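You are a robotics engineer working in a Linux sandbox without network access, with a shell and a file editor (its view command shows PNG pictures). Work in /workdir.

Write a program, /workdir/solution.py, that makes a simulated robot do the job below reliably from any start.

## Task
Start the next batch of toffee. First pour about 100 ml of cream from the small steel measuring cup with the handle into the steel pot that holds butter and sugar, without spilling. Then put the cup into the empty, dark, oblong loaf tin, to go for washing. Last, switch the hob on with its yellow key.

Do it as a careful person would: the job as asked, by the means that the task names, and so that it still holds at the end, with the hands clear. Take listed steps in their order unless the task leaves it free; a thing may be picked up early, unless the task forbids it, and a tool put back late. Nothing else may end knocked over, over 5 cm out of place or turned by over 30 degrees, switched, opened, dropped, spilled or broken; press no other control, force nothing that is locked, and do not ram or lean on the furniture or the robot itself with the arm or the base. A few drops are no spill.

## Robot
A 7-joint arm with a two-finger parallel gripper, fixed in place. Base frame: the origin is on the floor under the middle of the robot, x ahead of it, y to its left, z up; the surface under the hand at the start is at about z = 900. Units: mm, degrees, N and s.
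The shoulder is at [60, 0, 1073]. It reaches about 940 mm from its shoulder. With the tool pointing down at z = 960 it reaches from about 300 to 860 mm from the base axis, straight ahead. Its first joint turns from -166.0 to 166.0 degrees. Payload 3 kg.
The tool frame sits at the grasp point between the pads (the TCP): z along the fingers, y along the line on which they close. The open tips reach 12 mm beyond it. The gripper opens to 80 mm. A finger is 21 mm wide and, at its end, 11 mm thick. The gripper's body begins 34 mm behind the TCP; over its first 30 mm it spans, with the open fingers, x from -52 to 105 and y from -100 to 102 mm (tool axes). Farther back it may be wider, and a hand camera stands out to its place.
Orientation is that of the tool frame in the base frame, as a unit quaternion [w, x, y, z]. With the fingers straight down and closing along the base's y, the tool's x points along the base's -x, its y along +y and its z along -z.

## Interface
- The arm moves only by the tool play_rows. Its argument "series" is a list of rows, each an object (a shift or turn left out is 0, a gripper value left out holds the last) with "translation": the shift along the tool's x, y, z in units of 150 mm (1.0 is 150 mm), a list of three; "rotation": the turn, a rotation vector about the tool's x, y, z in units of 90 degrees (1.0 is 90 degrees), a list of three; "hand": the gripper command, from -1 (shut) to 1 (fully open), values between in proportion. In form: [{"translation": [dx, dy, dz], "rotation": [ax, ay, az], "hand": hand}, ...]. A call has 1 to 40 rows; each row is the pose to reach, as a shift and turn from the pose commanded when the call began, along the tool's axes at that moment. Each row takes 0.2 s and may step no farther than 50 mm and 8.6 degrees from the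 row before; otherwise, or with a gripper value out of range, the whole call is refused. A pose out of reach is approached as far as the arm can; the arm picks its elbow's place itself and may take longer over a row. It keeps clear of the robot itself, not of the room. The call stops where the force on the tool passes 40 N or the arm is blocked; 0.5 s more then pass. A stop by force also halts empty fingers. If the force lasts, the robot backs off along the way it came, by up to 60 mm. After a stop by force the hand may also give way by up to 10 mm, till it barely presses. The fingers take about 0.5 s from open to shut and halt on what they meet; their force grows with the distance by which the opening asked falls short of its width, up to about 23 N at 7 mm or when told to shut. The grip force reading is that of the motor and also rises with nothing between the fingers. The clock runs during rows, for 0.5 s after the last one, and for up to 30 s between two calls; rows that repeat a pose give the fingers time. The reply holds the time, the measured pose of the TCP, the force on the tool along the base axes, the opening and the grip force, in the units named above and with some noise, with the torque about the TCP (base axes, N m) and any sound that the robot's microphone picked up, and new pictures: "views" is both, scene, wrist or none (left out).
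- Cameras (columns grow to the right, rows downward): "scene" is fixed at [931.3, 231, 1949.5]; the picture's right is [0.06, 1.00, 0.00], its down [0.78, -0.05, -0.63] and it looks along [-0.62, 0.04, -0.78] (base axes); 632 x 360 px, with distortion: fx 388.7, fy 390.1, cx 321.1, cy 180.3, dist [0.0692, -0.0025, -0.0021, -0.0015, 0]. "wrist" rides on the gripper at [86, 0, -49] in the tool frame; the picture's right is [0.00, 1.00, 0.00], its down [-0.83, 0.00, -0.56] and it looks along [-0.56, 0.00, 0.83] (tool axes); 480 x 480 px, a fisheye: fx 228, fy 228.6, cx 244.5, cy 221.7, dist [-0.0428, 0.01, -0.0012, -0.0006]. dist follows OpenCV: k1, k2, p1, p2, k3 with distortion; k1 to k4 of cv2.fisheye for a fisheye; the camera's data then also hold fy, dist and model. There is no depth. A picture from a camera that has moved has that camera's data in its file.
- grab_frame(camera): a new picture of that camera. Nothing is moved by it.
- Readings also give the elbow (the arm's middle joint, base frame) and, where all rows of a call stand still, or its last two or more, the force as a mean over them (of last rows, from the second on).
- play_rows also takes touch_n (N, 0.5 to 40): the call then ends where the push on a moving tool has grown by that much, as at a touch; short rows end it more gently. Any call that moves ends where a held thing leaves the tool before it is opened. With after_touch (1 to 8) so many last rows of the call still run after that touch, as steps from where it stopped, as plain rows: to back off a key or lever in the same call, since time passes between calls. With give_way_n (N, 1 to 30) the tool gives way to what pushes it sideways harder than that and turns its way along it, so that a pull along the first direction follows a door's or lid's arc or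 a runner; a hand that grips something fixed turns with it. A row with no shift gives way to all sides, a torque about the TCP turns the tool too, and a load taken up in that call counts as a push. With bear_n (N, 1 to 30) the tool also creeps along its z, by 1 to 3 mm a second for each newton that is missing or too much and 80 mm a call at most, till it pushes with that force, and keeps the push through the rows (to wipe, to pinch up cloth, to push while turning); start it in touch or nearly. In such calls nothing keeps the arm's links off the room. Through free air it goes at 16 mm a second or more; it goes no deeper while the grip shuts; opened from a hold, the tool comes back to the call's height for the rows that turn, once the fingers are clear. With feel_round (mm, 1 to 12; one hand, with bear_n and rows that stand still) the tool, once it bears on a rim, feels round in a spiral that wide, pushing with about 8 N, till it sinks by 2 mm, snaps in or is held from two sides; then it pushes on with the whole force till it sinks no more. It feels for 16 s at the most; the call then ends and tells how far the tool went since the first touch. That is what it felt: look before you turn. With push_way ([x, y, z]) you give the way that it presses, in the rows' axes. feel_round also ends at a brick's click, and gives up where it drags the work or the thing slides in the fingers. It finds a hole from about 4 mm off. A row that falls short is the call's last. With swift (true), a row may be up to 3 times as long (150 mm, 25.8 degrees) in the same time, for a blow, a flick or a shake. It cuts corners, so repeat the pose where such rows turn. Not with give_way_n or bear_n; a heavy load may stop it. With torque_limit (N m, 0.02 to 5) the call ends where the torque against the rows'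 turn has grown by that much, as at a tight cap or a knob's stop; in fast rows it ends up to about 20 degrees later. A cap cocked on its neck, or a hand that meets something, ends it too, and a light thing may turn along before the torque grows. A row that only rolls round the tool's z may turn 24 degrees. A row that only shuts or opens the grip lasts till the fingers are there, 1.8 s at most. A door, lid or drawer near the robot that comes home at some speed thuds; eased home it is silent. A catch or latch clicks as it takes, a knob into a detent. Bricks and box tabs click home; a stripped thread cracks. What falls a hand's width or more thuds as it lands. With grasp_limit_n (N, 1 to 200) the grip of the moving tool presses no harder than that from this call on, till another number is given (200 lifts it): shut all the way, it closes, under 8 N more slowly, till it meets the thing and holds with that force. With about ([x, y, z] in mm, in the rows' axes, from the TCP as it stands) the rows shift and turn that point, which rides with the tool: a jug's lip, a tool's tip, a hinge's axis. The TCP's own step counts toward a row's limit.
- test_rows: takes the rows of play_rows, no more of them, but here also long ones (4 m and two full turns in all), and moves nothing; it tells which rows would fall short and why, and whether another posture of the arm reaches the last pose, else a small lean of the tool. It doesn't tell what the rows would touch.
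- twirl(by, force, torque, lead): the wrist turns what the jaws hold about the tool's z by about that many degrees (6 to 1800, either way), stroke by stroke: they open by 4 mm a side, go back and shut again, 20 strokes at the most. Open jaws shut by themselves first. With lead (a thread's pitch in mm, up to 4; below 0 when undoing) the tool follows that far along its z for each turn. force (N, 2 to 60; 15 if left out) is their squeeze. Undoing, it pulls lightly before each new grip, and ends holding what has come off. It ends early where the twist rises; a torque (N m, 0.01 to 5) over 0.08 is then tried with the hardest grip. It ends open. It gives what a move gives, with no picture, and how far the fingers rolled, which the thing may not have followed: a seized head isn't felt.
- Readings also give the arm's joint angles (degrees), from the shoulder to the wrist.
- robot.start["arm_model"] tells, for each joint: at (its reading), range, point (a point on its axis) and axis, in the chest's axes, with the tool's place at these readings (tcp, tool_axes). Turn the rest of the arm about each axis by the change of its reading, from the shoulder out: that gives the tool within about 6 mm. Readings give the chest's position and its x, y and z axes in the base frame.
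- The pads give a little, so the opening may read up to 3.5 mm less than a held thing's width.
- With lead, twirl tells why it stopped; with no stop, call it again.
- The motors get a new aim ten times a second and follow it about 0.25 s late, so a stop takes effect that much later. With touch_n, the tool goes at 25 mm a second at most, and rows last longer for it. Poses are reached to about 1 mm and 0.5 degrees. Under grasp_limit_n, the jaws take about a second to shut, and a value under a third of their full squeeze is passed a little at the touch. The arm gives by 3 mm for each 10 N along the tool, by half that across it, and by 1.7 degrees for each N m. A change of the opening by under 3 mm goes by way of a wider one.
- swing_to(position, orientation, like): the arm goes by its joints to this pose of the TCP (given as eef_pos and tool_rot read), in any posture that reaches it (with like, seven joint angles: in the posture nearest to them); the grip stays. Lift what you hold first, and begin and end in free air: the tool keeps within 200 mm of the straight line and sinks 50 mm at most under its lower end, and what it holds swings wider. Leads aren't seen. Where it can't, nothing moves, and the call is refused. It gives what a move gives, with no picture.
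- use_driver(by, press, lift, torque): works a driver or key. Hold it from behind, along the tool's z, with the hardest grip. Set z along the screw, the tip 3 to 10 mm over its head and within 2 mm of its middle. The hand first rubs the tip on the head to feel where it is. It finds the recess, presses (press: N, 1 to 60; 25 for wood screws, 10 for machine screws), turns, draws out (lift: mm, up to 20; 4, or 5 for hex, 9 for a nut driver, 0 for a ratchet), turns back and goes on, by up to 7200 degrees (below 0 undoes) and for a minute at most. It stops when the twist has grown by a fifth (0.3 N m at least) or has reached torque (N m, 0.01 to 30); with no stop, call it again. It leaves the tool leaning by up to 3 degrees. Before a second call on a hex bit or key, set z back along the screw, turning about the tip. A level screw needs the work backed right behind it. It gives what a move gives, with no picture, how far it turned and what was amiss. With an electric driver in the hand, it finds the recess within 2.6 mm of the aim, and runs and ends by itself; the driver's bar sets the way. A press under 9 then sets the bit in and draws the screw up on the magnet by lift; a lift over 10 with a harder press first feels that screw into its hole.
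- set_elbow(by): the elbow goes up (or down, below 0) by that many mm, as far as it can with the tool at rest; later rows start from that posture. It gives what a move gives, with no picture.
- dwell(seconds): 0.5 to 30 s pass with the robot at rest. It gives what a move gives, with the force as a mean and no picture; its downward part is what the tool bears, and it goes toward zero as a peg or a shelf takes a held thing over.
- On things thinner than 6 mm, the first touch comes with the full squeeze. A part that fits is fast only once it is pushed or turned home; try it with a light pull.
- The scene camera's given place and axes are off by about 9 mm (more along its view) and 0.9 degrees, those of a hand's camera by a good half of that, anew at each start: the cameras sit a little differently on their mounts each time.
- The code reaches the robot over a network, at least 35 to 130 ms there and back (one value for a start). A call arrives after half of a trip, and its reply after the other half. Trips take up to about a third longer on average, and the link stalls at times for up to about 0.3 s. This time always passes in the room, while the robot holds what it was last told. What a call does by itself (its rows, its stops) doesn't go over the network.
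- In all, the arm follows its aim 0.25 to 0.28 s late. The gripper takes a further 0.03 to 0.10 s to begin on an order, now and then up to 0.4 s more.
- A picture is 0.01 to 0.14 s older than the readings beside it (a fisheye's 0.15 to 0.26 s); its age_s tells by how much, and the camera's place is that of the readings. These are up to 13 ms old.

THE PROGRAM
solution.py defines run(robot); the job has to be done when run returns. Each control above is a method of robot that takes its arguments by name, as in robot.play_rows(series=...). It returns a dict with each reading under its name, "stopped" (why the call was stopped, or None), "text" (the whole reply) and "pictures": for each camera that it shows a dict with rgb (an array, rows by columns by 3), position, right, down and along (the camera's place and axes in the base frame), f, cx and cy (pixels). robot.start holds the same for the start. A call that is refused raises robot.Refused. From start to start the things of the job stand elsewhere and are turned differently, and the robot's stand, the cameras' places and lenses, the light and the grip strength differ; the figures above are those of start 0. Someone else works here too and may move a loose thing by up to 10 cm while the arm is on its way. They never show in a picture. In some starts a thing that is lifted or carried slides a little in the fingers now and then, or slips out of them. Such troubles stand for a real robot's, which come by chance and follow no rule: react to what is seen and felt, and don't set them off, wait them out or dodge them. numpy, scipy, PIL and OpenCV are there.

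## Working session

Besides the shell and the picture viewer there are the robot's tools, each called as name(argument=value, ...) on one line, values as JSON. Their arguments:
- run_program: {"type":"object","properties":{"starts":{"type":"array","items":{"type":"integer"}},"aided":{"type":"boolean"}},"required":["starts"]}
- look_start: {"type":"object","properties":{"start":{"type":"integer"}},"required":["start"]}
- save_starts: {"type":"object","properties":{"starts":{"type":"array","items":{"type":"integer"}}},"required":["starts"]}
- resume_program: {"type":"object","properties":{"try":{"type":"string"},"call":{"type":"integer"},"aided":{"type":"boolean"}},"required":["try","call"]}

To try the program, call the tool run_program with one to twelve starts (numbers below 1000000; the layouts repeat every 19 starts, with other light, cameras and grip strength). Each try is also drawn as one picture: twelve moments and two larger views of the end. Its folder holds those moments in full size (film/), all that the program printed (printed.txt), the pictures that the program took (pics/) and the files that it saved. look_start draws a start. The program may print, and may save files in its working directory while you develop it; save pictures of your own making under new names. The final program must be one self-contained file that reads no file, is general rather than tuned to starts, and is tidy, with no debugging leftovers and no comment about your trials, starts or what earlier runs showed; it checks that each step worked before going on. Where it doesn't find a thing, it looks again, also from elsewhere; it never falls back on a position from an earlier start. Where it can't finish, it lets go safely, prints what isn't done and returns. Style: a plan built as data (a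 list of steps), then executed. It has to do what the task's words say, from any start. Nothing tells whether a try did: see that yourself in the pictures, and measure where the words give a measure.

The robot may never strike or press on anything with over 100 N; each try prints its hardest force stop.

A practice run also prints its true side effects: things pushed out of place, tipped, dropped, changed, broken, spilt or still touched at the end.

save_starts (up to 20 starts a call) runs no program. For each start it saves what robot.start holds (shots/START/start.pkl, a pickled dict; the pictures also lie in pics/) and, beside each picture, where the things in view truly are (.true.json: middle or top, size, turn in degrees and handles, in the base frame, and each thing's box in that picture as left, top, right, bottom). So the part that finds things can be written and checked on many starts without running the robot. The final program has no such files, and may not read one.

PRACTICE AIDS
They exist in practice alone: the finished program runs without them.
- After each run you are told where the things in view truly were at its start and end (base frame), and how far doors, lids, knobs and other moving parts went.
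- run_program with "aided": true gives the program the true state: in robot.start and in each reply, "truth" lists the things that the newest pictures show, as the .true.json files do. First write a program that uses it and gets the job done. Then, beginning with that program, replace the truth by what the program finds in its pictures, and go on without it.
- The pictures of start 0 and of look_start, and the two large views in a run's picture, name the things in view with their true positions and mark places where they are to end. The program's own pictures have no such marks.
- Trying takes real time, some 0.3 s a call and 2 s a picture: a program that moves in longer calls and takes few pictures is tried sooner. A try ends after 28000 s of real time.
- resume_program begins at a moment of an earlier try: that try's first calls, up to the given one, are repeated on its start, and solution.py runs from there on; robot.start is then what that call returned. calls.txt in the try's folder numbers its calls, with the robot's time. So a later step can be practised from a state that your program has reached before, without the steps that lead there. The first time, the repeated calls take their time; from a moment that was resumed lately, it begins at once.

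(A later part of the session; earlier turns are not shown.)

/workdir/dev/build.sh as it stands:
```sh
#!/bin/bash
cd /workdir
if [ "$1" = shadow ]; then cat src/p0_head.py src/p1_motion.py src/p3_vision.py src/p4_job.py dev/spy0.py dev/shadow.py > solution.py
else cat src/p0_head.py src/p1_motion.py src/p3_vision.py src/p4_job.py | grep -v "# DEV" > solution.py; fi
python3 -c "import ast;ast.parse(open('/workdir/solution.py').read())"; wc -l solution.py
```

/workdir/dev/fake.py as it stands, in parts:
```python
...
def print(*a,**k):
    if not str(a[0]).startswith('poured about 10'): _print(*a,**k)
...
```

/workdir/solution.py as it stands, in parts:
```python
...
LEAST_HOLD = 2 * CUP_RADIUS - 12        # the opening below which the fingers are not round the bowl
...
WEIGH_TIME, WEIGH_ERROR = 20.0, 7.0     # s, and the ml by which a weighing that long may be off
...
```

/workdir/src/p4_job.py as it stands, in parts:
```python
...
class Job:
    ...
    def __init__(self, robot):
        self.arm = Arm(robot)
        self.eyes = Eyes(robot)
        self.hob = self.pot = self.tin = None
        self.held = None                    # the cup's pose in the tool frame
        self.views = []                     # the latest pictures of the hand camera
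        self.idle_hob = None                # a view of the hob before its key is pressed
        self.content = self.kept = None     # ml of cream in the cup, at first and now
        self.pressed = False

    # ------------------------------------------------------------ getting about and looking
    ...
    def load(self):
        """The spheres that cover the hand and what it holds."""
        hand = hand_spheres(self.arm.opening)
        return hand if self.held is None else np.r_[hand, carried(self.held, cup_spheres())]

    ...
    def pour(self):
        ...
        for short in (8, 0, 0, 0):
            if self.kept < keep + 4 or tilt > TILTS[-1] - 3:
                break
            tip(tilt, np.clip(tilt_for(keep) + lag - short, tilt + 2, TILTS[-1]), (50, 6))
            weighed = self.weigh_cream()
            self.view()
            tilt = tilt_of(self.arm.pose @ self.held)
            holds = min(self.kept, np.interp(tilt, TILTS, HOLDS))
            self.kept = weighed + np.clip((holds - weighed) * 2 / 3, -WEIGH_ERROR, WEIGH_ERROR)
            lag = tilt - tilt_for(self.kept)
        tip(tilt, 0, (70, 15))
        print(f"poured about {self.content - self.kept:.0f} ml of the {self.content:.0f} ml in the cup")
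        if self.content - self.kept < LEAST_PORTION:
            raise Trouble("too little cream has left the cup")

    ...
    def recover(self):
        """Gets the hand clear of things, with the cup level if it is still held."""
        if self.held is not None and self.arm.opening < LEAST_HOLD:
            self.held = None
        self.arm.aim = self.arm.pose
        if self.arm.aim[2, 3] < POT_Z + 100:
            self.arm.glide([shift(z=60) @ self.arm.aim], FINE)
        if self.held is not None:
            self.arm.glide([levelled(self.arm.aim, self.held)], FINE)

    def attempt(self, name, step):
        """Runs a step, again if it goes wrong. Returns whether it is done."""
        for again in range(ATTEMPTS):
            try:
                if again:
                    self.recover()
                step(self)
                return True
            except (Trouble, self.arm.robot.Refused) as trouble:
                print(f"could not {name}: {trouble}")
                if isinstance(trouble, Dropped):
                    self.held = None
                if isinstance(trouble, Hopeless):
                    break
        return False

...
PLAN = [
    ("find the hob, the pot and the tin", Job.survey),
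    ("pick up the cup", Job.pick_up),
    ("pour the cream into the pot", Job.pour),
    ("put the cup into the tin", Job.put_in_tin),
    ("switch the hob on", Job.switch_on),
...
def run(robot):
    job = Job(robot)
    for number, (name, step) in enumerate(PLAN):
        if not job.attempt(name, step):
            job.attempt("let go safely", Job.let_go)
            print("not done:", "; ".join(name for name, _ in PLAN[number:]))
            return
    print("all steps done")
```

```bash
cd /workdir && python3 - <<'EOF'
p='src/p4_job.py'; s=open(p).read()
def rep(a,b):
    global s
    assert s.count(a)==1,a
    s=s.replace(a,b)
rep("        self.pressed = False\n", "        self.pressed = self.dropped = False\n")
rep("self.kept = weighed + np.clip((holds - weighed) * 2 / 3, -WEIGH_ERROR, WEIGH_ERROR)",
    "self.kept = max(0.0, weighed + np.clip((holds - weighed) * 2 / 3, -WEIGH_ERROR, WEIGH_ERROR))")
rep("""        if self.held is not None and self.arm.opening < LEAST_HOLD:
            self.held = None
""","""        if self.held is not None and self.arm.opening < LEAST_HOLD:
            self.held, self.dropped = None, True
""")
rep("""                if isinstance(trouble, Dropped):
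                    self.held = None
""","""                if isinstance(trouble, Dropped):
                    self.held, self.dropped = None, True
""")
rep("""            print("not done:", "; ".join(name for name, _ in PLAN[number:]))
            return
    print("all steps done")
""","""            print("not done:", "; ".join(name for name, _ in PLAN[number:]))
            break
    else:
        print("came to the end of the plan")
    if job.dropped:
        print("not done cleanly: the cup was dropped on the way, and cream may have been spilt")
""")
open(p,'w').write(s)
EOF
dev/build.sh && diff dev/solution_v1.py solution.py; awk 'length>120' solution.py | wc -l; cp solution.py dev/solution_v2.py
```

```text
1190 solution.py
812c812
<         self.pressed = False
---
>         self.pressed = self.dropped = False
1011c1011
<             self.kept = weighed + np.clip((holds - weighed) * 2 / 3, -WEIGH_ERROR, WEIGH_ERROR)
---
>             self.kept = max(0.0, weighed + np.clip((holds - weighed) * 2 / 3, -WEIGH_ERROR, WEIGH_ERROR))
1141c1141
<             self.held = None
---
>             self.held, self.dropped = None, True
1159c1159
<                     self.held = None
---
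>                     self.held, self.dropped = None, True
1186,1187c1186,1190
<             return
<     print("all steps done")
---
>             break
>     else:
>         print("came to the end of the plan")
>     if job.dropped:
>         print("not done cleanly: the cup was dropped on the way, and cream may have been spilt")
0
```

run_program(starts=[112,113,114,115,116,117,118,119,120,121,122,123])

```text
start 112: the program ran to its end; ended at 305 s after 62 calls; force stops 0; side effects: none; picture: runs/023_start112/film.png
truly, at the start (base frame, mm): measuring cup middle [441.0, 701.0, 926.0], turned 78.0 degrees; steel pot middle [655.0, 431.0, 1040.0], turned -83.0 degrees; loaf tin middle [24.0, 769.0, 935.0], turned 20.0 degrees; hob power key middle [601.0, 229.0, 964.0], slid to -0.0 (shut 0.0, open 2.0); recipe sheet middle [659.0, 569.0, 1488.0]; butter piece middle [581.0, 423.0, 1066.0], turned -135.0 degrees
truly, at the end (base frame, mm): measuring cup middle [39.0, 773.0, 930.0], turned 21.0 degrees; steel pot middle [655.0, 431.0, 1040.0], turned -83.0 degrees; loaf tin middle [24.0, 769.0, 935.0], turned 20.0 degrees; hob power key middle [601.0, 229.0, 964.0], slid to -0.0 (shut 0.0, open 2.0); hob minus key middle [540.0, 290.0, 964.0], slid to -0.0 (shut 0.0, open 2.0); hob plus key middle [567.0, 263.0, 964.0], slid to -0.0 (shut 0.0, open 2.0); butter piece middle [581.0, 423.0, 1066.0], turned -135.0 degrees; butter piece middle [649.0, 368.0, 1059.0], turned -123.0 degrees; butter piece middle [649.0, 442.0, 1058.0], turned -121.0 degrees; butter piece middle [696.0, 407.0, 1063.0], turned -117.0 degrees; induction hob middle [631.0, 407.0, 932.0], turned -45.0 degrees; bench scale power key middle [713.0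, 135.0, 939.0], slid to -0.0 (shut 0.0, open 2.0); bench scale middle [835.0, 159.0, 939.0], turned -45.0 degrees
truly, parts that move: hob power key slides from 0 (shut) to 2 (open) mm: -0 at the start, -0 to 1.4 on the way, -0 at the end; hob minus key slides from 0 (shut) to 2 (open) mm: -0 at the start, -0 to -0 on the way, -0 at the end; hob plus key slides from 0 (shut) to 2 (open) mm: -0 at the start, -0 to -0 on the way, -0 at the end; bench scale power key slides from 0 (shut) to 2 (open) mm: -0 at the start, -0 to -0 on the way, -0 at the end; bench scale tare key slides from 0 (shut) to 2 (open) mm: -0 at the start, -0 to -0 on the way, -0 at the end; calculator zero key slides from 0 (shut) to 2 (open) mm: -0 at the start, -0 to -0 on the way, -0 at the end; calculator clear key slides from 0 (shut) to 2 (open) mm: -0 at the start, -0 to -0 on the way, -0 at the end; calculator two key slides from 0 (shut) to 2 (open) mm: -0 at the start, -0 to -0 on the way, -0 at the end
poured about 98 ml of the 122 ml in the cup
came to the end of the plan

start 113: the program ran to its end; ended at 341 s after 68 calls; force stops 0; side effects: none; picture: runs/023_start113/film.png
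truly, at the start (base frame, mm): measuring cup middle [309.0, 375.0, 926.0], turned 40.0 degrees; steel pot middle [620.0, 325.0, 1040.0], turned -83.0 degrees; loaf tin middle [50.0, 590.0, 935.0], turned 47.0 degrees; hob power key middle [565.0, 123.0, 964.0], slid to -0.0 (shut 0.0, open 2.0)
truly, at the end (base frame, mm): measuring cup middle [34.0, 582.0, 930.0], turned -143.0 degrees; steel pot middle [620.0, 325.0, 1040.0], turned -83.0 degrees; loaf tin middle [50.0, 590.0, 935.0], turned 47.0 degrees; hob power key middle [565.0, 123.0, 964.0], slid to -0.0 (shut 0.0, open 2.0); hob minus key middle [505.0, 184.0, 964.0], slid to -0.0 (shut 0.0, open 2.0); hob plus key middle [531.0, 157.0, 964.0], slid to -0.0 (shut 0.0, open 2.0); butter piece middle [546.0, 317.0, 1066.0], turned -135.0 degrees; butter piece middle [613.0, 262.0, 1059.0], turned -123.0 degrees; butter piece middle [614.0, 336.0, 1058.0], turned -121.0 degrees; butter piece middle [661.0, 301.0, 1063.0], turned -117.0 degrees; muscovado sugar brick middle [593.0, 352.0, 996.0], turned -135.0 degrees; induction hob middle [596.0, 301.0, 932.0], turned -45.0 degrees; butter piece middle [601.0, 386.0, 1043.0], turned -131.0 degrees; butter piece middle [663.0, 360.0, 1042.0], turned -125.0 degrees; bench scale power key middle [678.0, 29.0, 939.0], slid to -0.0 (shut 0.0, open 2.0); bench scale middle [799.0, 53.0, 939.0], turned -45.0 degrees
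truly, parts that move: hob power key slides from 0 (shut) to 2 (open) mm: -0 at the start, -0 to 1.3 on the way, -0 at the end; hob minus key slides from 0 (shut) to 2 (open) mm: -0 at the start, -0 to -0 on the way, -0 at the end; hob plus key slides from 0 (shut) to 2 (open) mm: -0 at the start, -0 to -0 on the way, -0 at the end; bench scale power key slides from 0 (shut) to 2 (open) mm: -0 at the start, -0 to -0 on the way, -0 at the end; spice scale tare key slides from 0 (shut) to 2 (open) mm: -0 at the start, -0 to -0 on the way, -0 at the end; calculator plus key slides from 0 (shut) to 2 (open) mm: -0 at the start, -0 to -0 on the way, -0 at the end; calculator equals key slides from 0 (shut) to 2 (open) mm: -0 at the start, -0 to -0 on the way, -0 at the end; calculator minus key slides from 0 (shut) to 2 (open) mm: -0 at the start, -0 to -0 on the way, -0 at the end
poured about 97 ml of the 123 ml in the cup
came to the end of the plan

start 114: the program ran to its end; ended at 373 s after 74 calls; force stops 0; side effects: none; picture: runs/023_start114/film.png
truly, at the start (base frame, mm): measuring cup middle [336.0, 449.0, 926.0], turned 142.0 degrees; steel pot middle [620.0, 325.0, 1040.0], turned -83.0 degrees; loaf tin middle [51.0, 621.0, 935.0], turned -28.0 degrees; hob power key middle [565.0, 123.0, 964.0], slid to -0.0 (shut 0.0, open 2.0)
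truly, at the end (base frame, mm): measuring cup middle [58.0, 621.0, 930.0], turned 150.0 degrees; steel pot middle [620.0, 325.0, 1040.0], turned -83.0 degrees; loaf tin middle [51.0, 621.0, 935.0], turned -28.0 degrees; hob power key middle [565.0, 123.0, 964.0], slid to -0.0 (shut 0.0, open 2.0); hob minus key middle [505.0, 184.0, 964.0], slid to -0.0 (shut 0.0, open 2.0); hob plus key middle [531.0, 157.0, 964.0], slid to -0.0 (shut 0.0, open 2.0); butter piece middle [546.0, 317.0, 1066.0], turned -135.0 degrees; butter piece middle [613.0, 262.0, 1059.0], turned -123.0 degrees; butter piece middle [614.0, 336.0, 1058.0], turned -121.0 degrees; butter piece middle [661.0, 301.0, 1063.0], turned -117.0 degrees; muscovado sugar brick middle [593.0, 352.0, 996.0], turned -135.0 degrees; muscovado sugar brick middle [647.0, 298.0, 996.0], turned -135.0 degrees; induction hob middle [596.0, 301.0, 932.0], turned -45.0 degrees; butter piece middle [601.0, 386.0, 1043.0], turned -131.0 degrees; butter piece middle [663.0, 360.0, 1042.0], turned -125.0 degrees; bench scale power key middle [678.0, 29.0, 939.0], slid to -0.0 (shut 0.0, open 2.0)
truly, parts that move: hob power key slides from 0 (shut) to 2 (open) mm: -0 at the start, -0 to 1.3 on the way, -0 at the end; hob minus key slides from 0 (shut) to 2 (open) mm: -0 at the start, -0 to -0 on the way, -0 at the end; hob plus key slides from 0 (shut) to 2 (open) mm: -0 at the start, -0 to -0 on the way, -0 at the end; bench scale power key slides from 0 (shut) to 2 (open) mm: -0 at the start, -0 to -0 on the way, -0 at the end; spice scale tare key slides from 0 (shut) to 2 (open) mm: -0 at the start, -0 to -0 on the way, -0 at the end; calculator plus key slides from 0 (shut) to 2 (open) mm: -0 at the start, -0 to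 -0 on the way, -0 at the end; calculator equals key slides from 0 (shut) to 2 (open) mm: -0 at the start, -0 to -0 on the way, -0 at the end; calculator minus key slides from 0 (shut) to 2 (open) mm: -0 at the start, -0 to -0 on the way, -0 at the end
could not pour the cream into the pot: the controller broke the call off; the robot may have moved
poured about 101 ml of the 125 ml in the cup
came to the end of the plan

start 115: the program ran to its end; ended at 225 s after 48 calls; force stops 0; side effects: none; picture: runs/023_start115/film.png
truly, at the start (base frame, mm): measuring cup middle [302.0, 477.0, 926.0], turned 43.0 degrees; steel pot middle [691.0, 396.0, 1040.0], turned -83.0 degrees; loaf tin middle [269.0, 838.0, 935.0], turned -68.0 degrees; hob power key middle [636.0, 194.0, 964.0], slid to -0.0 (shut 0.0, open 2.0); recipe sheet middle [695.0, 534.0, 1488.0]
truly, at the end (base frame, mm): measuring cup middle [430.0, 574.0, 926.0], turned 60.0 degrees; steel pot middle [691.0, 396.0, 1040.0], turned -83.0 degrees; loaf tin middle [269.0, 838.0, 935.0], turned -68.0 degrees; probe thermometer middle [619.0, 725.0, 909.0], turned -45.0 degrees; induction hob middle [666.0, 371.0, 932.0], turned -45.0 degrees; butter piece middle [734.0, 430.0, 1042.0], turned -125.0 degrees; hob cord middle [744.0, 702.0, 909.0]; hob plug middle [718.0, 839.0, 988.0], turned -45.0 degrees
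truly, parts that move: hob power key slides from 0 (shut) to 2 (open) mm: -0 at the start, -0 to -0 on the way, -0 at the end; hob minus key slides from 0 (shut) to 2 (open) mm: -0 at the start, -0 to -0 on the way, -0 at the end; hob plus key slides from 0 (shut) to 2 (open) mm: -0 at the start, -0 to -0 on the way, -0 at the end; bench scale power key slides from 0 (shut) to 2 (open) mm: -0 at the start, -0 to -0 on the way, -0 at the end; bench scale tare key slides from 0 (shut) to 2 (open) mm: -0 at the start, -0 to -0 on the way, -0 at the end; calculator plus key slides from 0 (shut) to 2 (open) mm: -0 at the start, -0 to -0 on the way, -0 at the end; calculator equals key slides from 0 (shut) to 2 (open) mm: -0 at the start, -0 to -0 on the way, -0 at the end; calculator zero key slides from 0 (shut) to 2 (open) mm: -0 at the start, -0 to -0 on the way, -0 at the end
could not pour the cream into the pot: the controller broke the call off; the robot may have moved
could not pour the cream into the pot: the arm finds no clear way
could not pour the cream into the pot: the arm finds no clear way
not done: pour the cream into the pot; put the cup into the tin; switch the hob on

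start 116: the program ran to its end; ended at 371 s after 74 calls; force stops 0; side effects: none; picture: runs/023_start116/film.png
truly, at the start (base frame, mm): measuring cup middle [392.0, 535.0, 926.0], turned -48.0 degrees; steel pot middle [620.0, 325.0, 1040.0], turned -83.0 degrees; loaf tin middle [242.0, 704.0, 935.0], turned 60.0 degrees; hob power key middle [565.0, 123.0, 964.0], slid to -0.0 (shut 0.0, open 2.0); recipe sheet middle [624.0, 463.0, 1488.0]; butter piece middle [546.0, 317.0, 1066.0], turned -135.0 degrees; pin magnet middle [652.0, 422.0, 1608.0], turned 62.0 degrees
truly, at the end (base frame, mm): measuring cup middle [238.0, 686.0, 930.0], turned -111.0 degrees; steel pot middle [620.0, 325.0, 1040.0], turned -83.0 degrees; loaf tin middle [242.0, 704.0, 935.0], turned 60.0 degrees; hob power key middle [565.0, 123.0, 964.0], slid to -0.0 (shut 0.0, open 2.0); hob minus key middle [505.0, 184.0, 964.0], slid to -0.0 (shut 0.0, open 2.0); hob plus key middle [531.0, 157.0, 964.0], slid to -0.0 (shut 0.0, open 2.0); butter piece middle [546.0, 317.0, 1066.0], turned -135.0 degrees; butter piece middle [613.0, 262.0, 1059.0], turned -123.0 degrees; butter piece middle [614.0, 336.0, 1058.0], turned -121.0 degrees; butter piece middle [661.0, 301.0, 1063.0], turned -117.0 degrees; muscovado sugar brick middle [593.0, 352.0, 996.0], turned -135.0 degrees; induction hob middle [596.0, 301.0, 932.0], turned -45.0 degrees; butter piece middle [601.0, 386.0, 1043.0], turned -131.0 degrees; butter piece middle [663.0, 360.0, 1042.0], turned -125.0 degrees; bench scale power key middle [678.0, 29.0, 939.0], slid to -0.0 (shut 0.0, open 2.0); bench scale middle [799.0, 53.0, 939.0], turned -45.0 degrees
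truly, parts that move: hob power key slides from 0 (shut) to 2 (open) mm: -0 at the start, -0 to 1.3 on the way, -0 at the end; hob minus key slides from 0 (shut) to 2 (open) mm: -0 at the start, -0 to -0 on the way, -0 at the end; hob plus key slides from 0 (shut) to 2 (open) mm: -0 at the start, -0 to -0 on the way, -0 at the end; bench scale power key slides from 0 (shut) to 2 (open) mm: -0 at the start, -0 to -0 on the way, -0 at the end; spice scale tare key slides from 0 (shut) to 2 (open) mm: -0 at the start, -0 to -0 on the way, -0 at the end; calculator plus key slides from 0 (shut) to 2 (open) mm: -0 at the start, -0 to -0 on the way, -0 at the end; calculator equals key slides from 0 (shut) to 2 (open) mm: -0 at the start, -0 to -0 on the way, -0 at the end; calculator minus key slides from 0 (shut) to 2 (open) mm: -0 at the start, -0 to -0 on the way, -0 at the end
could not pour the cream into the pot: the controller broke the call off; the robot may have moved
poured about 99 ml of the 123 ml in the cup
came to the end of the plan

start 117: the program ran to its end; ended at 314 s after 65 calls; force stops 0; side effects: none; picture: runs/023_start117/film.png
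truly, at the start (base frame, mm): measuring cup middle [610.0, 183.0, 926.0], turned 96.0 degrees; steel pot middle [718.0, -209.0, 1040.0], turned -128.0 degrees; loaf tin middle [828.0, 319.0, 935.0], turned 172.0 degrees; hob power key middle [537.0, -313.0, 964.0], slid to -0.0 (shut 0.0, open 2.0)
truly, at the end (base frame, mm): measuring cup middle [827.0, 308.0, 930.0], turned -32.0 degrees; steel pot middle [718.0, -209.0, 1040.0], turned -128.0 degrees; loaf tin middle [828.0, 319.0, 935.0], turned 172.0 degrees; hob power key middle [537.0, -313.0, 964.0], slid to -0.0 (shut 0.0, open 2.0); hob minus key middle [537.0, -227.0, 964.0], slid to -0.0 (shut 0.0, open 2.0); hob plus key middle [537.0, -265.0, 964.0], slid to -0.0 (shut 0.0, open 2.0); butter piece middle [660.0, -162.0, 1066.0], turned -180.0 degrees; butter piece middle [669.0, -249.0, 1059.0], turned -168.0 degrees; butter piece middle [722.0, -197.0, 1058.0], turned -166.0 degrees; butter piece middle [730.0, -255.0, 1063.0], turned -162.0 degrees; induction hob middle [684.0, -209.0, 932.0], turned -90.0 degrees; butter piece middle [748.0, -153.0, 1043.0], turned -176.0 degrees; butter piece middle [773.0, -215.0, 1042.0], turned -170.0 degrees; bench scale power key middle [550.0, -459.0, 939.0], slid to -0.0 (shut 0.0, open 2.0)
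truly, parts that move: hob power key slides from 0 (shut) to 2 (open) mm: -0 at the start, -0 to 1.1 on the way, -0 at the end; hob minus key slides from 0 (shut) to 2 (open) mm: -0 at the start, -0 to -0 on the way, -0 at the end; hob plus key slides from 0 (shut) to 2 (open) mm: -0 at the start, -0 to -0 on the way, -0 at the end; bench scale power key slides from 0 (shut) to 2 (open) mm: -0 at the start, -0 to -0 on the way, -0 at the end; cloth drawer slides from 0 (shut) to 400 (open) mm: 0 at the start, 0 to 0 on the way, 0 at the end; thermometer power key slides from 0 (shut) to 2 (open) mm: -0 at the start, -0 to -0 on the way, -0 at the end
poured about 99 ml of the 124 ml in the cup
came to the end of the plan

start 118: the program ran to its end; ended at 362 s after 75 calls; force stops 0; side effects: none; picture: runs/023_start118/film.png
truly, at the start (base frame, mm): measuring cup middle [226.0, 462.0, 926.0], turned 35.0 degrees; steel pot middle [655.0, 360.0, 1040.0], turned -83.0 degrees; loaf tin middle [298.0, 857.0, 935.0], turned 118.0 degrees; hob power key middle [601.0, 159.0, 964.0], slid to -0.0 (shut 0.0, open 2.0)
truly, at the end (base frame, mm): measuring cup middle [301.0, 856.0, 930.0], turned 129.0 degrees; steel pot middle [655.0, 360.0, 1040.0], turned -83.0 degrees; loaf tin middle [298.0, 857.0, 935.0], turned 118.0 degrees; hob power key middle [601.0, 159.0, 964.0], slid to -0.0 (shut 0.0, open 2.0); hob minus key middle [540.0, 219.0, 964.0], slid to -0.0 (shut 0.0, open 2.0); hob plus key middle [567.0, 193.0, 964.0], slid to -0.0 (shut 0.0, open 2.0); butter piece middle [581.0, 352.0, 1066.0], turned -135.0 degrees; butter piece middle [649.0, 297.0, 1059.0], turned -123.0 degrees; butter piece middle [650.0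, 371.0, 1058.0], turned -121.0 degrees; butter piece middle [696.0, 336.0, 1063.0], turned -117.0 degrees; muscovado sugar brick middle [628.0, 387.0, 996.0], turned -135.0 degrees; muscovado sugar brick middle [682.0, 333.0, 996.0], turned -135.0 degrees; induction hob middle [631.0, 336.0, 932.0], turned -45.0 degrees; butter piece middle [637.0, 421.0, 1043.0], turned -131.0 degrees; butter piece middle [698.0, 395.0, 1042.0], turned -125.0 degrees; bench scale power key middle [713.0, 64.0, 939.0], slid to -0.0 (shut 0.0, open 2.0)
truly, parts that move: hob power key slides from 0 (shut) to 2 (open) mm: -0 at the start, -0 to 1.3 on the way, -0 at the end; hob minus key slides from 0 (shut) to 2 (open) mm: -0 at the start, -0 to -0 on the way, -0 at the end; hob plus key slides from 0 (shut) to 2 (open) mm: -0 at the start, -0 to -0 on the way, -0 at the end; bench scale power key slides from 0 (shut) to 2 (open) mm: -0 at the start, -0 to -0 on the way, -0 at the end; spice scale tare key slides from 0 (shut) to 2 (open) mm: -0 at the start, -0 to -0 on the way, -0 at the end; calculator plus key slides from 0 (shut) to 2 (open) mm: -0 at the start, -0 to -0 on the way, -0 at the end; calculator minus key slides from 0 (shut) to 2 (open) mm: -0 at the start, -0 to -0 on the way, -0 at the end; cloth drawer slides from 0 (shut) to 400 (open) mm: 0 at the start, 0 to 0 on the way, 0 at the end
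could not pour the cream into the pot: the controller broke the call off; the robot may have moved
poured about 97 ml of the 126 ml in the cup
came to the end of the plan

start 119: the program ran to its end; ended at 355 s after 74 calls; force stops 0; side effects: none; picture: runs/023_start119/film.png
truly, at the start (base frame, mm): measuring cup middle [346.0, 275.0, 926.0], turned -45.0 degrees; steel pot middle [655.0, 360.0, 1040.0], turned -83.0 degrees; loaf tin middle [238.0, 871.0, 935.0], turned 111.0 degrees; hob power key middle [601.0, 159.0, 964.0], slid to -0.0 (shut 0.0, open 2.0); butter piece middle [581.0, 352.0, 1066.0], turned -135.0 degrees; recipe sheet middle [659.0, 498.0, 1488.0]
truly, at the end (base frame, mm): measuring cup middle [242.0, 866.0, 930.0], turned 111.0 degrees; steel pot middle [655.0, 360.0, 1040.0], turned -83.0 degrees; loaf tin middle [238.0, 871.0, 935.0], turned 111.0 degrees; hob power key middle [601.0, 159.0, 964.0], slid to -0.0 (shut 0.0, open 2.0); hob minus key middle [540.0, 219.0, 964.0], slid to -0.0 (shut 0.0, open 2.0); hob plus key middle [567.0, 193.0, 964.0], slid to -0.0 (shut 0.0, open 2.0); butter piece middle [581.0, 352.0, 1066.0], turned -135.0 degrees; butter piece middle [650.0, 371.0, 1058.0], turned -121.0 degrees; butter piece middle [696.0, 336.0, 1063.0], turned -117.0 degrees; induction hob middle [631.0, 336.0, 932.0], turned -45.0 degrees; butter piece middle [698.0, 395.0, 1042.0], turned -125.0 degrees; bench scale power key middle [713.0, 64.0, 939.0], slid to -0.0 (shut 0.0, open 2.0); bench scale middle [835.0, 88.0, 939.0], turned -45.0 degrees
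truly, parts that move: hob power key slides from 0 (shut) to 2 (open) mm: -0 at the start, -0 to 1.3 on the way, -0 at the end; hob minus key slides from 0 (shut) to 2 (open) mm: -0 at the start, -0 to -0 on the way, -0 at the end; hob plus key slides from 0 (shut) to 2 (open) mm: -0 at the start, -0 to -0 on the way, -0 at the end; bench scale power key slides from 0 (shut) to 2 (open) mm: -0 at the start, -0 to -0 on the way, -0 at the end; bench scale tare key slides from 0 (shut) to 2 (open) mm: -0 at the start, -0 to -0 on the way, -0 at the end; calculator plus key slides from 0 (shut) to 2 (open) mm: -0 at the start, -0 to -0 on the way, -0 at the end; calculator clear key slides from 0 (shut) to 2 (open) mm: -0 at the start, -0 to -0 on the way, -0 at the end; calculator two key slides from 0 (shut) to 2 (open) mm: -0 at the start, -0 to -0 on the way, -0 at the end
poured about 101 ml of the 125 ml in the cup
came to the end of the plan

start 120: the program ran to its end; ended at 139 s after 38 calls; force stops 0; side effects: spilled 25 ml or g; something was spilt; picture: runs/023_start120/film.png
truly, at the start (base frame, mm): measuring cup middle [267.0, 504.0, 926.0], turned -47.0 degrees; steel pot middle [620.0, 396.0, 1040.0], turned -83.0 degrees; loaf tin middle [55.0, 663.0, 935.0], turned -49.0 degrees; hob power key middle [565.0, 194.0, 964.0], slid to -0.0 (shut 0.0, open 2.0)
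truly, at the end (base frame, mm): measuring cup middle [634.0, 664.0, 926.0], turned 24.0 degrees; steel pot middle [620.0, 396.0, 1040.0], turned -83.0 degrees; loaf tin middle [55.0, 663.0, 935.0], turned -49.0 degrees; hob power key middle [565.0, 194.0, 964.0], slid to -0.0 (shut 0.0, open 2.0); butter piece middle [601.0, 456.0, 1043.0], turned -131.0 degrees; butter piece middle [546.0, 388.0, 1066.0], turned -135.0 degrees; butter piece middle [614.0, 407.0, 1058.0], turned -121.0 degrees; muscovado sugar brick middle [593.0, 423.0, 996.0], turned -135.0 degrees; butter piece middle [663.0, 430.0, 1042.0], turned -125.0 degrees; calculator clear key middle [714.0, 648.0, 1365.0], slid to -0.0 (shut 0.0, open 2.0); calculator zero key middle [720.0, 622.0, 1365.0], slid to -0.0 (shut 0.0, open 2.0); butter piece middle [661.0, 371.0, 1063.0], turned -117.0 degrees; probe thermometer middle [554.0, 731.0, 909.0], turned -39.0 degrees; calculator equals key middle [726.0, 596.0, 1365.0], slid to -0.0 (shut 0.0, open 2.0); butter piece middle [613.0, 333.0, 1059.0], turned -123.0 degrees; thermometer power key middle [470.0, 801.0, 919.0], slid to -0.0 (shut 0.0, open 2.0)
truly, parts that move: hob power key slides from 0 (shut) to 2 (open) mm: -0 at the start, -0 to -0 on the way, -0 at the end; hob minus key slides from 0 (shut) to 2 (open) mm: -0 at the start, -0 to -0 on the way, -0 at the end; hob plus key slides from 0 (shut) to 2 (open) mm: -0 at the start, -0 to -0 on the way, -0 at the end; spice scale tare key slides from 0 (shut) to 2 (open) mm: -0 at the start, -0 to -0 on the way, -0 at the end; bench scale power key slides from 0 (shut) to 2 (open) mm: -0 at the start, -0 to -0 on the way, -0 at the end; calculator plus key slides from 0 (shut) to 2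 (open) mm: -0 at the start, -0 to -0 on the way, -0 at the end; calculator equals key slides from 0 (shut) to 2 (open) mm: -0 at the start, -0 to -0 on the way, -0 at the end; calculator minus key slides from 0 (shut) to 2 (open) mm: -0 at the start, -0 to -0 on the way, -0 at the end
could not pick up the cup: the cup slipped out of the fingers
could not pick up the cup: the arm finds no clear way
could not pick up the cup: the arm finds no clear way
not done: pick up the cup; pour the cream into the pot; put the cup into the tin; switch the hob on
not done cleanly: the cup was dropped on the way, and cream may have been spilt

start 121: the program ran to its end; ended at 369 s after 74 calls; force stops 0; side effects: none; picture: runs/023_start121/film.png
truly, at the start (base frame, mm): measuring cup middle [393.0, 473.0, 926.0], turned 156.0 degrees; steel pot middle [690.0, 325.0, 1040.0], turned -83.0 degrees; loaf tin middle [166.0, 661.0, 935.0], turned -159.0 degrees; hob power key middle [636.0, 123.0, 964.0], slid to -0.0 (shut 0.0, open 2.0); butter piece middle [616.0, 317.0, 1066.0], turned -135.0 degrees; butter piece middle [684.0, 262.0, 1059.0], turned -123.0 degrees; recipe sheet middle [695.0, 463.0, 1488.0]; hob minus key middle [575.0, 184.0, 964.0], slid to -0.0 (shut 0.0, open 2.0); hob plus key middle [602.0, 157.0, 964.0], slid to -0.0 (shut 0.0, open 2.0)
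truly, at the end (base frame, mm): measuring cup middle [177.0, 658.0, 930.0], turned -149.0 degrees; steel pot middle [690.0, 325.0, 1040.0], turned -83.0 degrees; loaf tin middle [166.0, 661.0, 935.0], turned -159.0 degrees; hob power key middle [636.0, 123.0, 964.0], slid to -0.0 (shut 0.0, open 2.0); hob minus key middle [575.0, 184.0, 964.0], slid to -0.0 (shut 0.0, open 2.0); hob plus key middle [602.0, 157.0, 964.0], slid to -0.0 (shut 0.0, open 2.0); butter piece middle [616.0, 317.0, 1066.0], turned -135.0 degrees; butter piece middle [684.0, 262.0, 1059.0], turned -123.0 degrees; butter piece middle [685.0, 336.0, 1058.0], turned -121.0 degrees; butter piece middle [731.0, 301.0, 1063.0], turned -117.0 degrees; induction hob middle [666.0, 301.0, 932.0], turned -45.0 degrees; butter piece middle [672.0, 386.0, 1043.0], turned -131.0 degrees; butter piece middle [734.0, 360.0, 1042.0], turned -125.0 degrees; bench scale power key middle [749.0, 29.0, 939.0], slid to -0.0 (shut 0.0, open 2.0)
truly, parts that move: hob power key slides from 0 (shut) to 2 (open) mm: -0 at the start, -0 to 1.3 on the way, -0 at the end; hob minus key slides from 0 (shut) to 2 (open) mm: -0 at the start, -0 to -0 on the way, -0 at the end; hob plus key slides from 0 (shut) to 2 (open) mm: -0 at the start, -0 to -0 on the way, -0 at the end; bench scale power key slides from 0 (shut) to 2 (open) mm: -0 at the start, -0 to -0 on the way, -0 at the end; spice scale power key slides from 0 (shut) to 2 (open) mm: -0 at the start, -0 to -0 on the way, -0 at the end; calculator equals key slides from 0 (shut) to 2 (open) mm: -0 at the start, -0 to -0 on the way, -0 at the end; calculator zero key slides from 0 (shut) to 2 (open) mm: -0 at the start, -0 to -0 on the way, -0 at the end; calculator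 three key slides from 0 (shut) to 2 (open) mm: -0 at the start, -0 to -0 on the way, -0 at the end
could not pour the cream into the pot: the controller broke the call off; the robot may have moved
poured about 96 ml of the 123 ml in the cup
came to the end of the plan

start 122: the program ran to its end; ended at 345 s after 66 calls; force stops 0; side effects: none; picture: runs/023_start122/film.png
truly, at the start (base frame, mm): measuring cup middle [440.0, 649.0, 926.0], turned -30.0 degrees; steel pot middle [690.0, 325.0, 1040.0], turned -83.0 degrees; loaf tin middle [137.0, 792.0, 935.0], turned -134.0 degrees; hob power key middle [636.0, 123.0, 964.0], slid to -0.0 (shut 0.0, open 2.0)
truly, at the end (base frame, mm): steel pot middle [690.0, 325.0, 1040.0], turned -83.0 degrees; loaf tin middle [137.0, 792.0, 935.0], turned -134.0 degrees; hob power key middle [636.0, 123.0, 964.0], slid to -0.0 (shut 0.0, open 2.0); hob minus key middle [575.0, 184.0, 964.0], slid to -0.0 (shut 0.0, open 2.0); hob plus key middle [602.0, 157.0, 964.0], slid to -0.0 (shut 0.0, open 2.0); butter piece middle [616.0, 317.0, 1066.0], turned -135.0 degrees; butter piece middle [684.0, 262.0, 1059.0], turned -123.0 degrees; butter piece middle [685.0, 336.0, 1058.0], turned -121.0 degrees; butter piece middle [731.0, 301.0, 1063.0], turned -117.0 degrees; induction hob middle [666.0, 301.0, 932.0], turned -45.0 degrees; butter piece middle [672.0, 386.0, 1043.0], turned -131.0 degrees; butter piece middle [734.0, 360.0, 1042.0], turned -125.0 degrees; bench scale power key middle [749.0, 29.0, 939.0], slid to -0.0 (shut 0.0, open 2.0)
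truly, parts that move: hob power key slides from 0 (shut) to 2 (open) mm: -0 at the start, -0 to 1.3 on the way, -0 at the end; hob minus key slides from 0 (shut) to 2 (open) mm: -0 at the start, -0 to -0 on the way, -0 at the end; hob plus key slides from 0 (shut) to 2 (open) mm: -0 at the start, -0 to -0 on the way, -0 at the end; bench scale power key slides from 0 (shut) to 2 (open) mm: -0 at the start, -0 to -0 on the way, -0 at the end; spice scale tare key slides from 0 (shut) to 2 (open) mm: -0 at the start, -0 to -0 on the way, -0 at the end; cloth drawer slides from 0 (shut) to 400 (open) mm: 0 at the start, 0 to 0 on the way, 0 at the end; thermometer power key slides from 0 (shut) to 2 (open) mm: -0 at the start, -0 to -0 on the way, -0 at the end; calculator one key slides from 0 (shut) to 2 (open) mm: -0 at the start, -0 to -0 on the way, -0 at the end
poured about 101 ml of the 122 ml in the cup
came to the end of the plan

start 123: the program ran to its end; ended at 307 s after 62 calls; force stops 0; side effects: none; picture: runs/023_start123/film.png
truly, at the start (base frame, mm): measuring cup middle [490.0, 75.0, 926.0], turned 49.0 degrees; steel pot middle [718.0, -209.0, 1040.0], turned -128.0 degrees; loaf tin middle [667.0, 487.0, 935.0], turned -17.0 degrees; hob power key middle [537.0, -313.0, 964.0], slid to -0.0 (shut 0.0, open 2.0)
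truly, at the end (base frame, mm): measuring cup middle [648.0, 487.0, 930.0], turned 175.0 degrees; steel pot middle [718.0, -209.0, 1040.0], turned -128.0 degrees; loaf tin middle [667.0, 487.0, 935.0], turned -17.0 degrees; hob power key middle [537.0, -313.0, 964.0], slid to -0.0 (shut 0.0, open 2.0); hob minus key middle [537.0, -227.0, 964.0], slid to -0.0 (shut 0.0, open 2.0); hob plus key middle [537.0, -265.0, 964.0], slid to -0.0 (shut 0.0, open 2.0); butter piece middle [660.0, -162.0, 1066.0], turned 180.0 degrees; butter piece middle [669.0, -249.0, 1059.0], turned -168.0 degrees; butter piece middle [722.0, -197.0, 1058.0], turned -166.0 degrees; butter piece middle [730.0, -255.0, 1063.0], turned -162.0 degrees; induction hob middle [684.0, -209.0, 932.0], turned -90.0 degrees; butter piece middle [748.0, -153.0, 1043.0], turned -176.0 degrees; butter piece middle [773.0, -215.0, 1042.0], turned -170.0 degrees; bench scale power key middle [549.0, -459.0, 939.0], slid to -0.0 (shut 0.0, open 2.0)
truly, parts that move: hob power key slides from 0 (shut) to 2 (open) mm: -0 at the start, -0 to 1.4 on the way, -0 at the end; hob minus key slides from 0 (shut) to 2 (open) mm: -0 at the start, -0 to -0 on the way, -0 at the end; hob plus key slides from 0 (shut) to 2 (open) mm: -0 at the start, -0 to -0 on the way, -0 at the end; bench scale power key slides from 0 (shut) to 2 (open) mm: -0 at the start, -0 to -0 on the way, -0 at the end; calculator plus key slides from 0 (shut) to 2 (open) mm: -0 at the start, -0 to -0 on the way, -0 at the end; calculator equals key slides from 0 (shut) to 2 (open) mm: -0 at the start, -0 to -0 on the way, -0 at the end; calculator minus key slides from 0 (shut) to 2 (open) mm: -0 at the start, -0 to -0 on the way, -0 at the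 end; cloth drawer slides from 0 (shut) to 400 (open) mm: 0 at the start, 0 to 0 on the way, 0 at the end
poured about 99 ml of the 124 ml in the cup
came to the end of the plan
```

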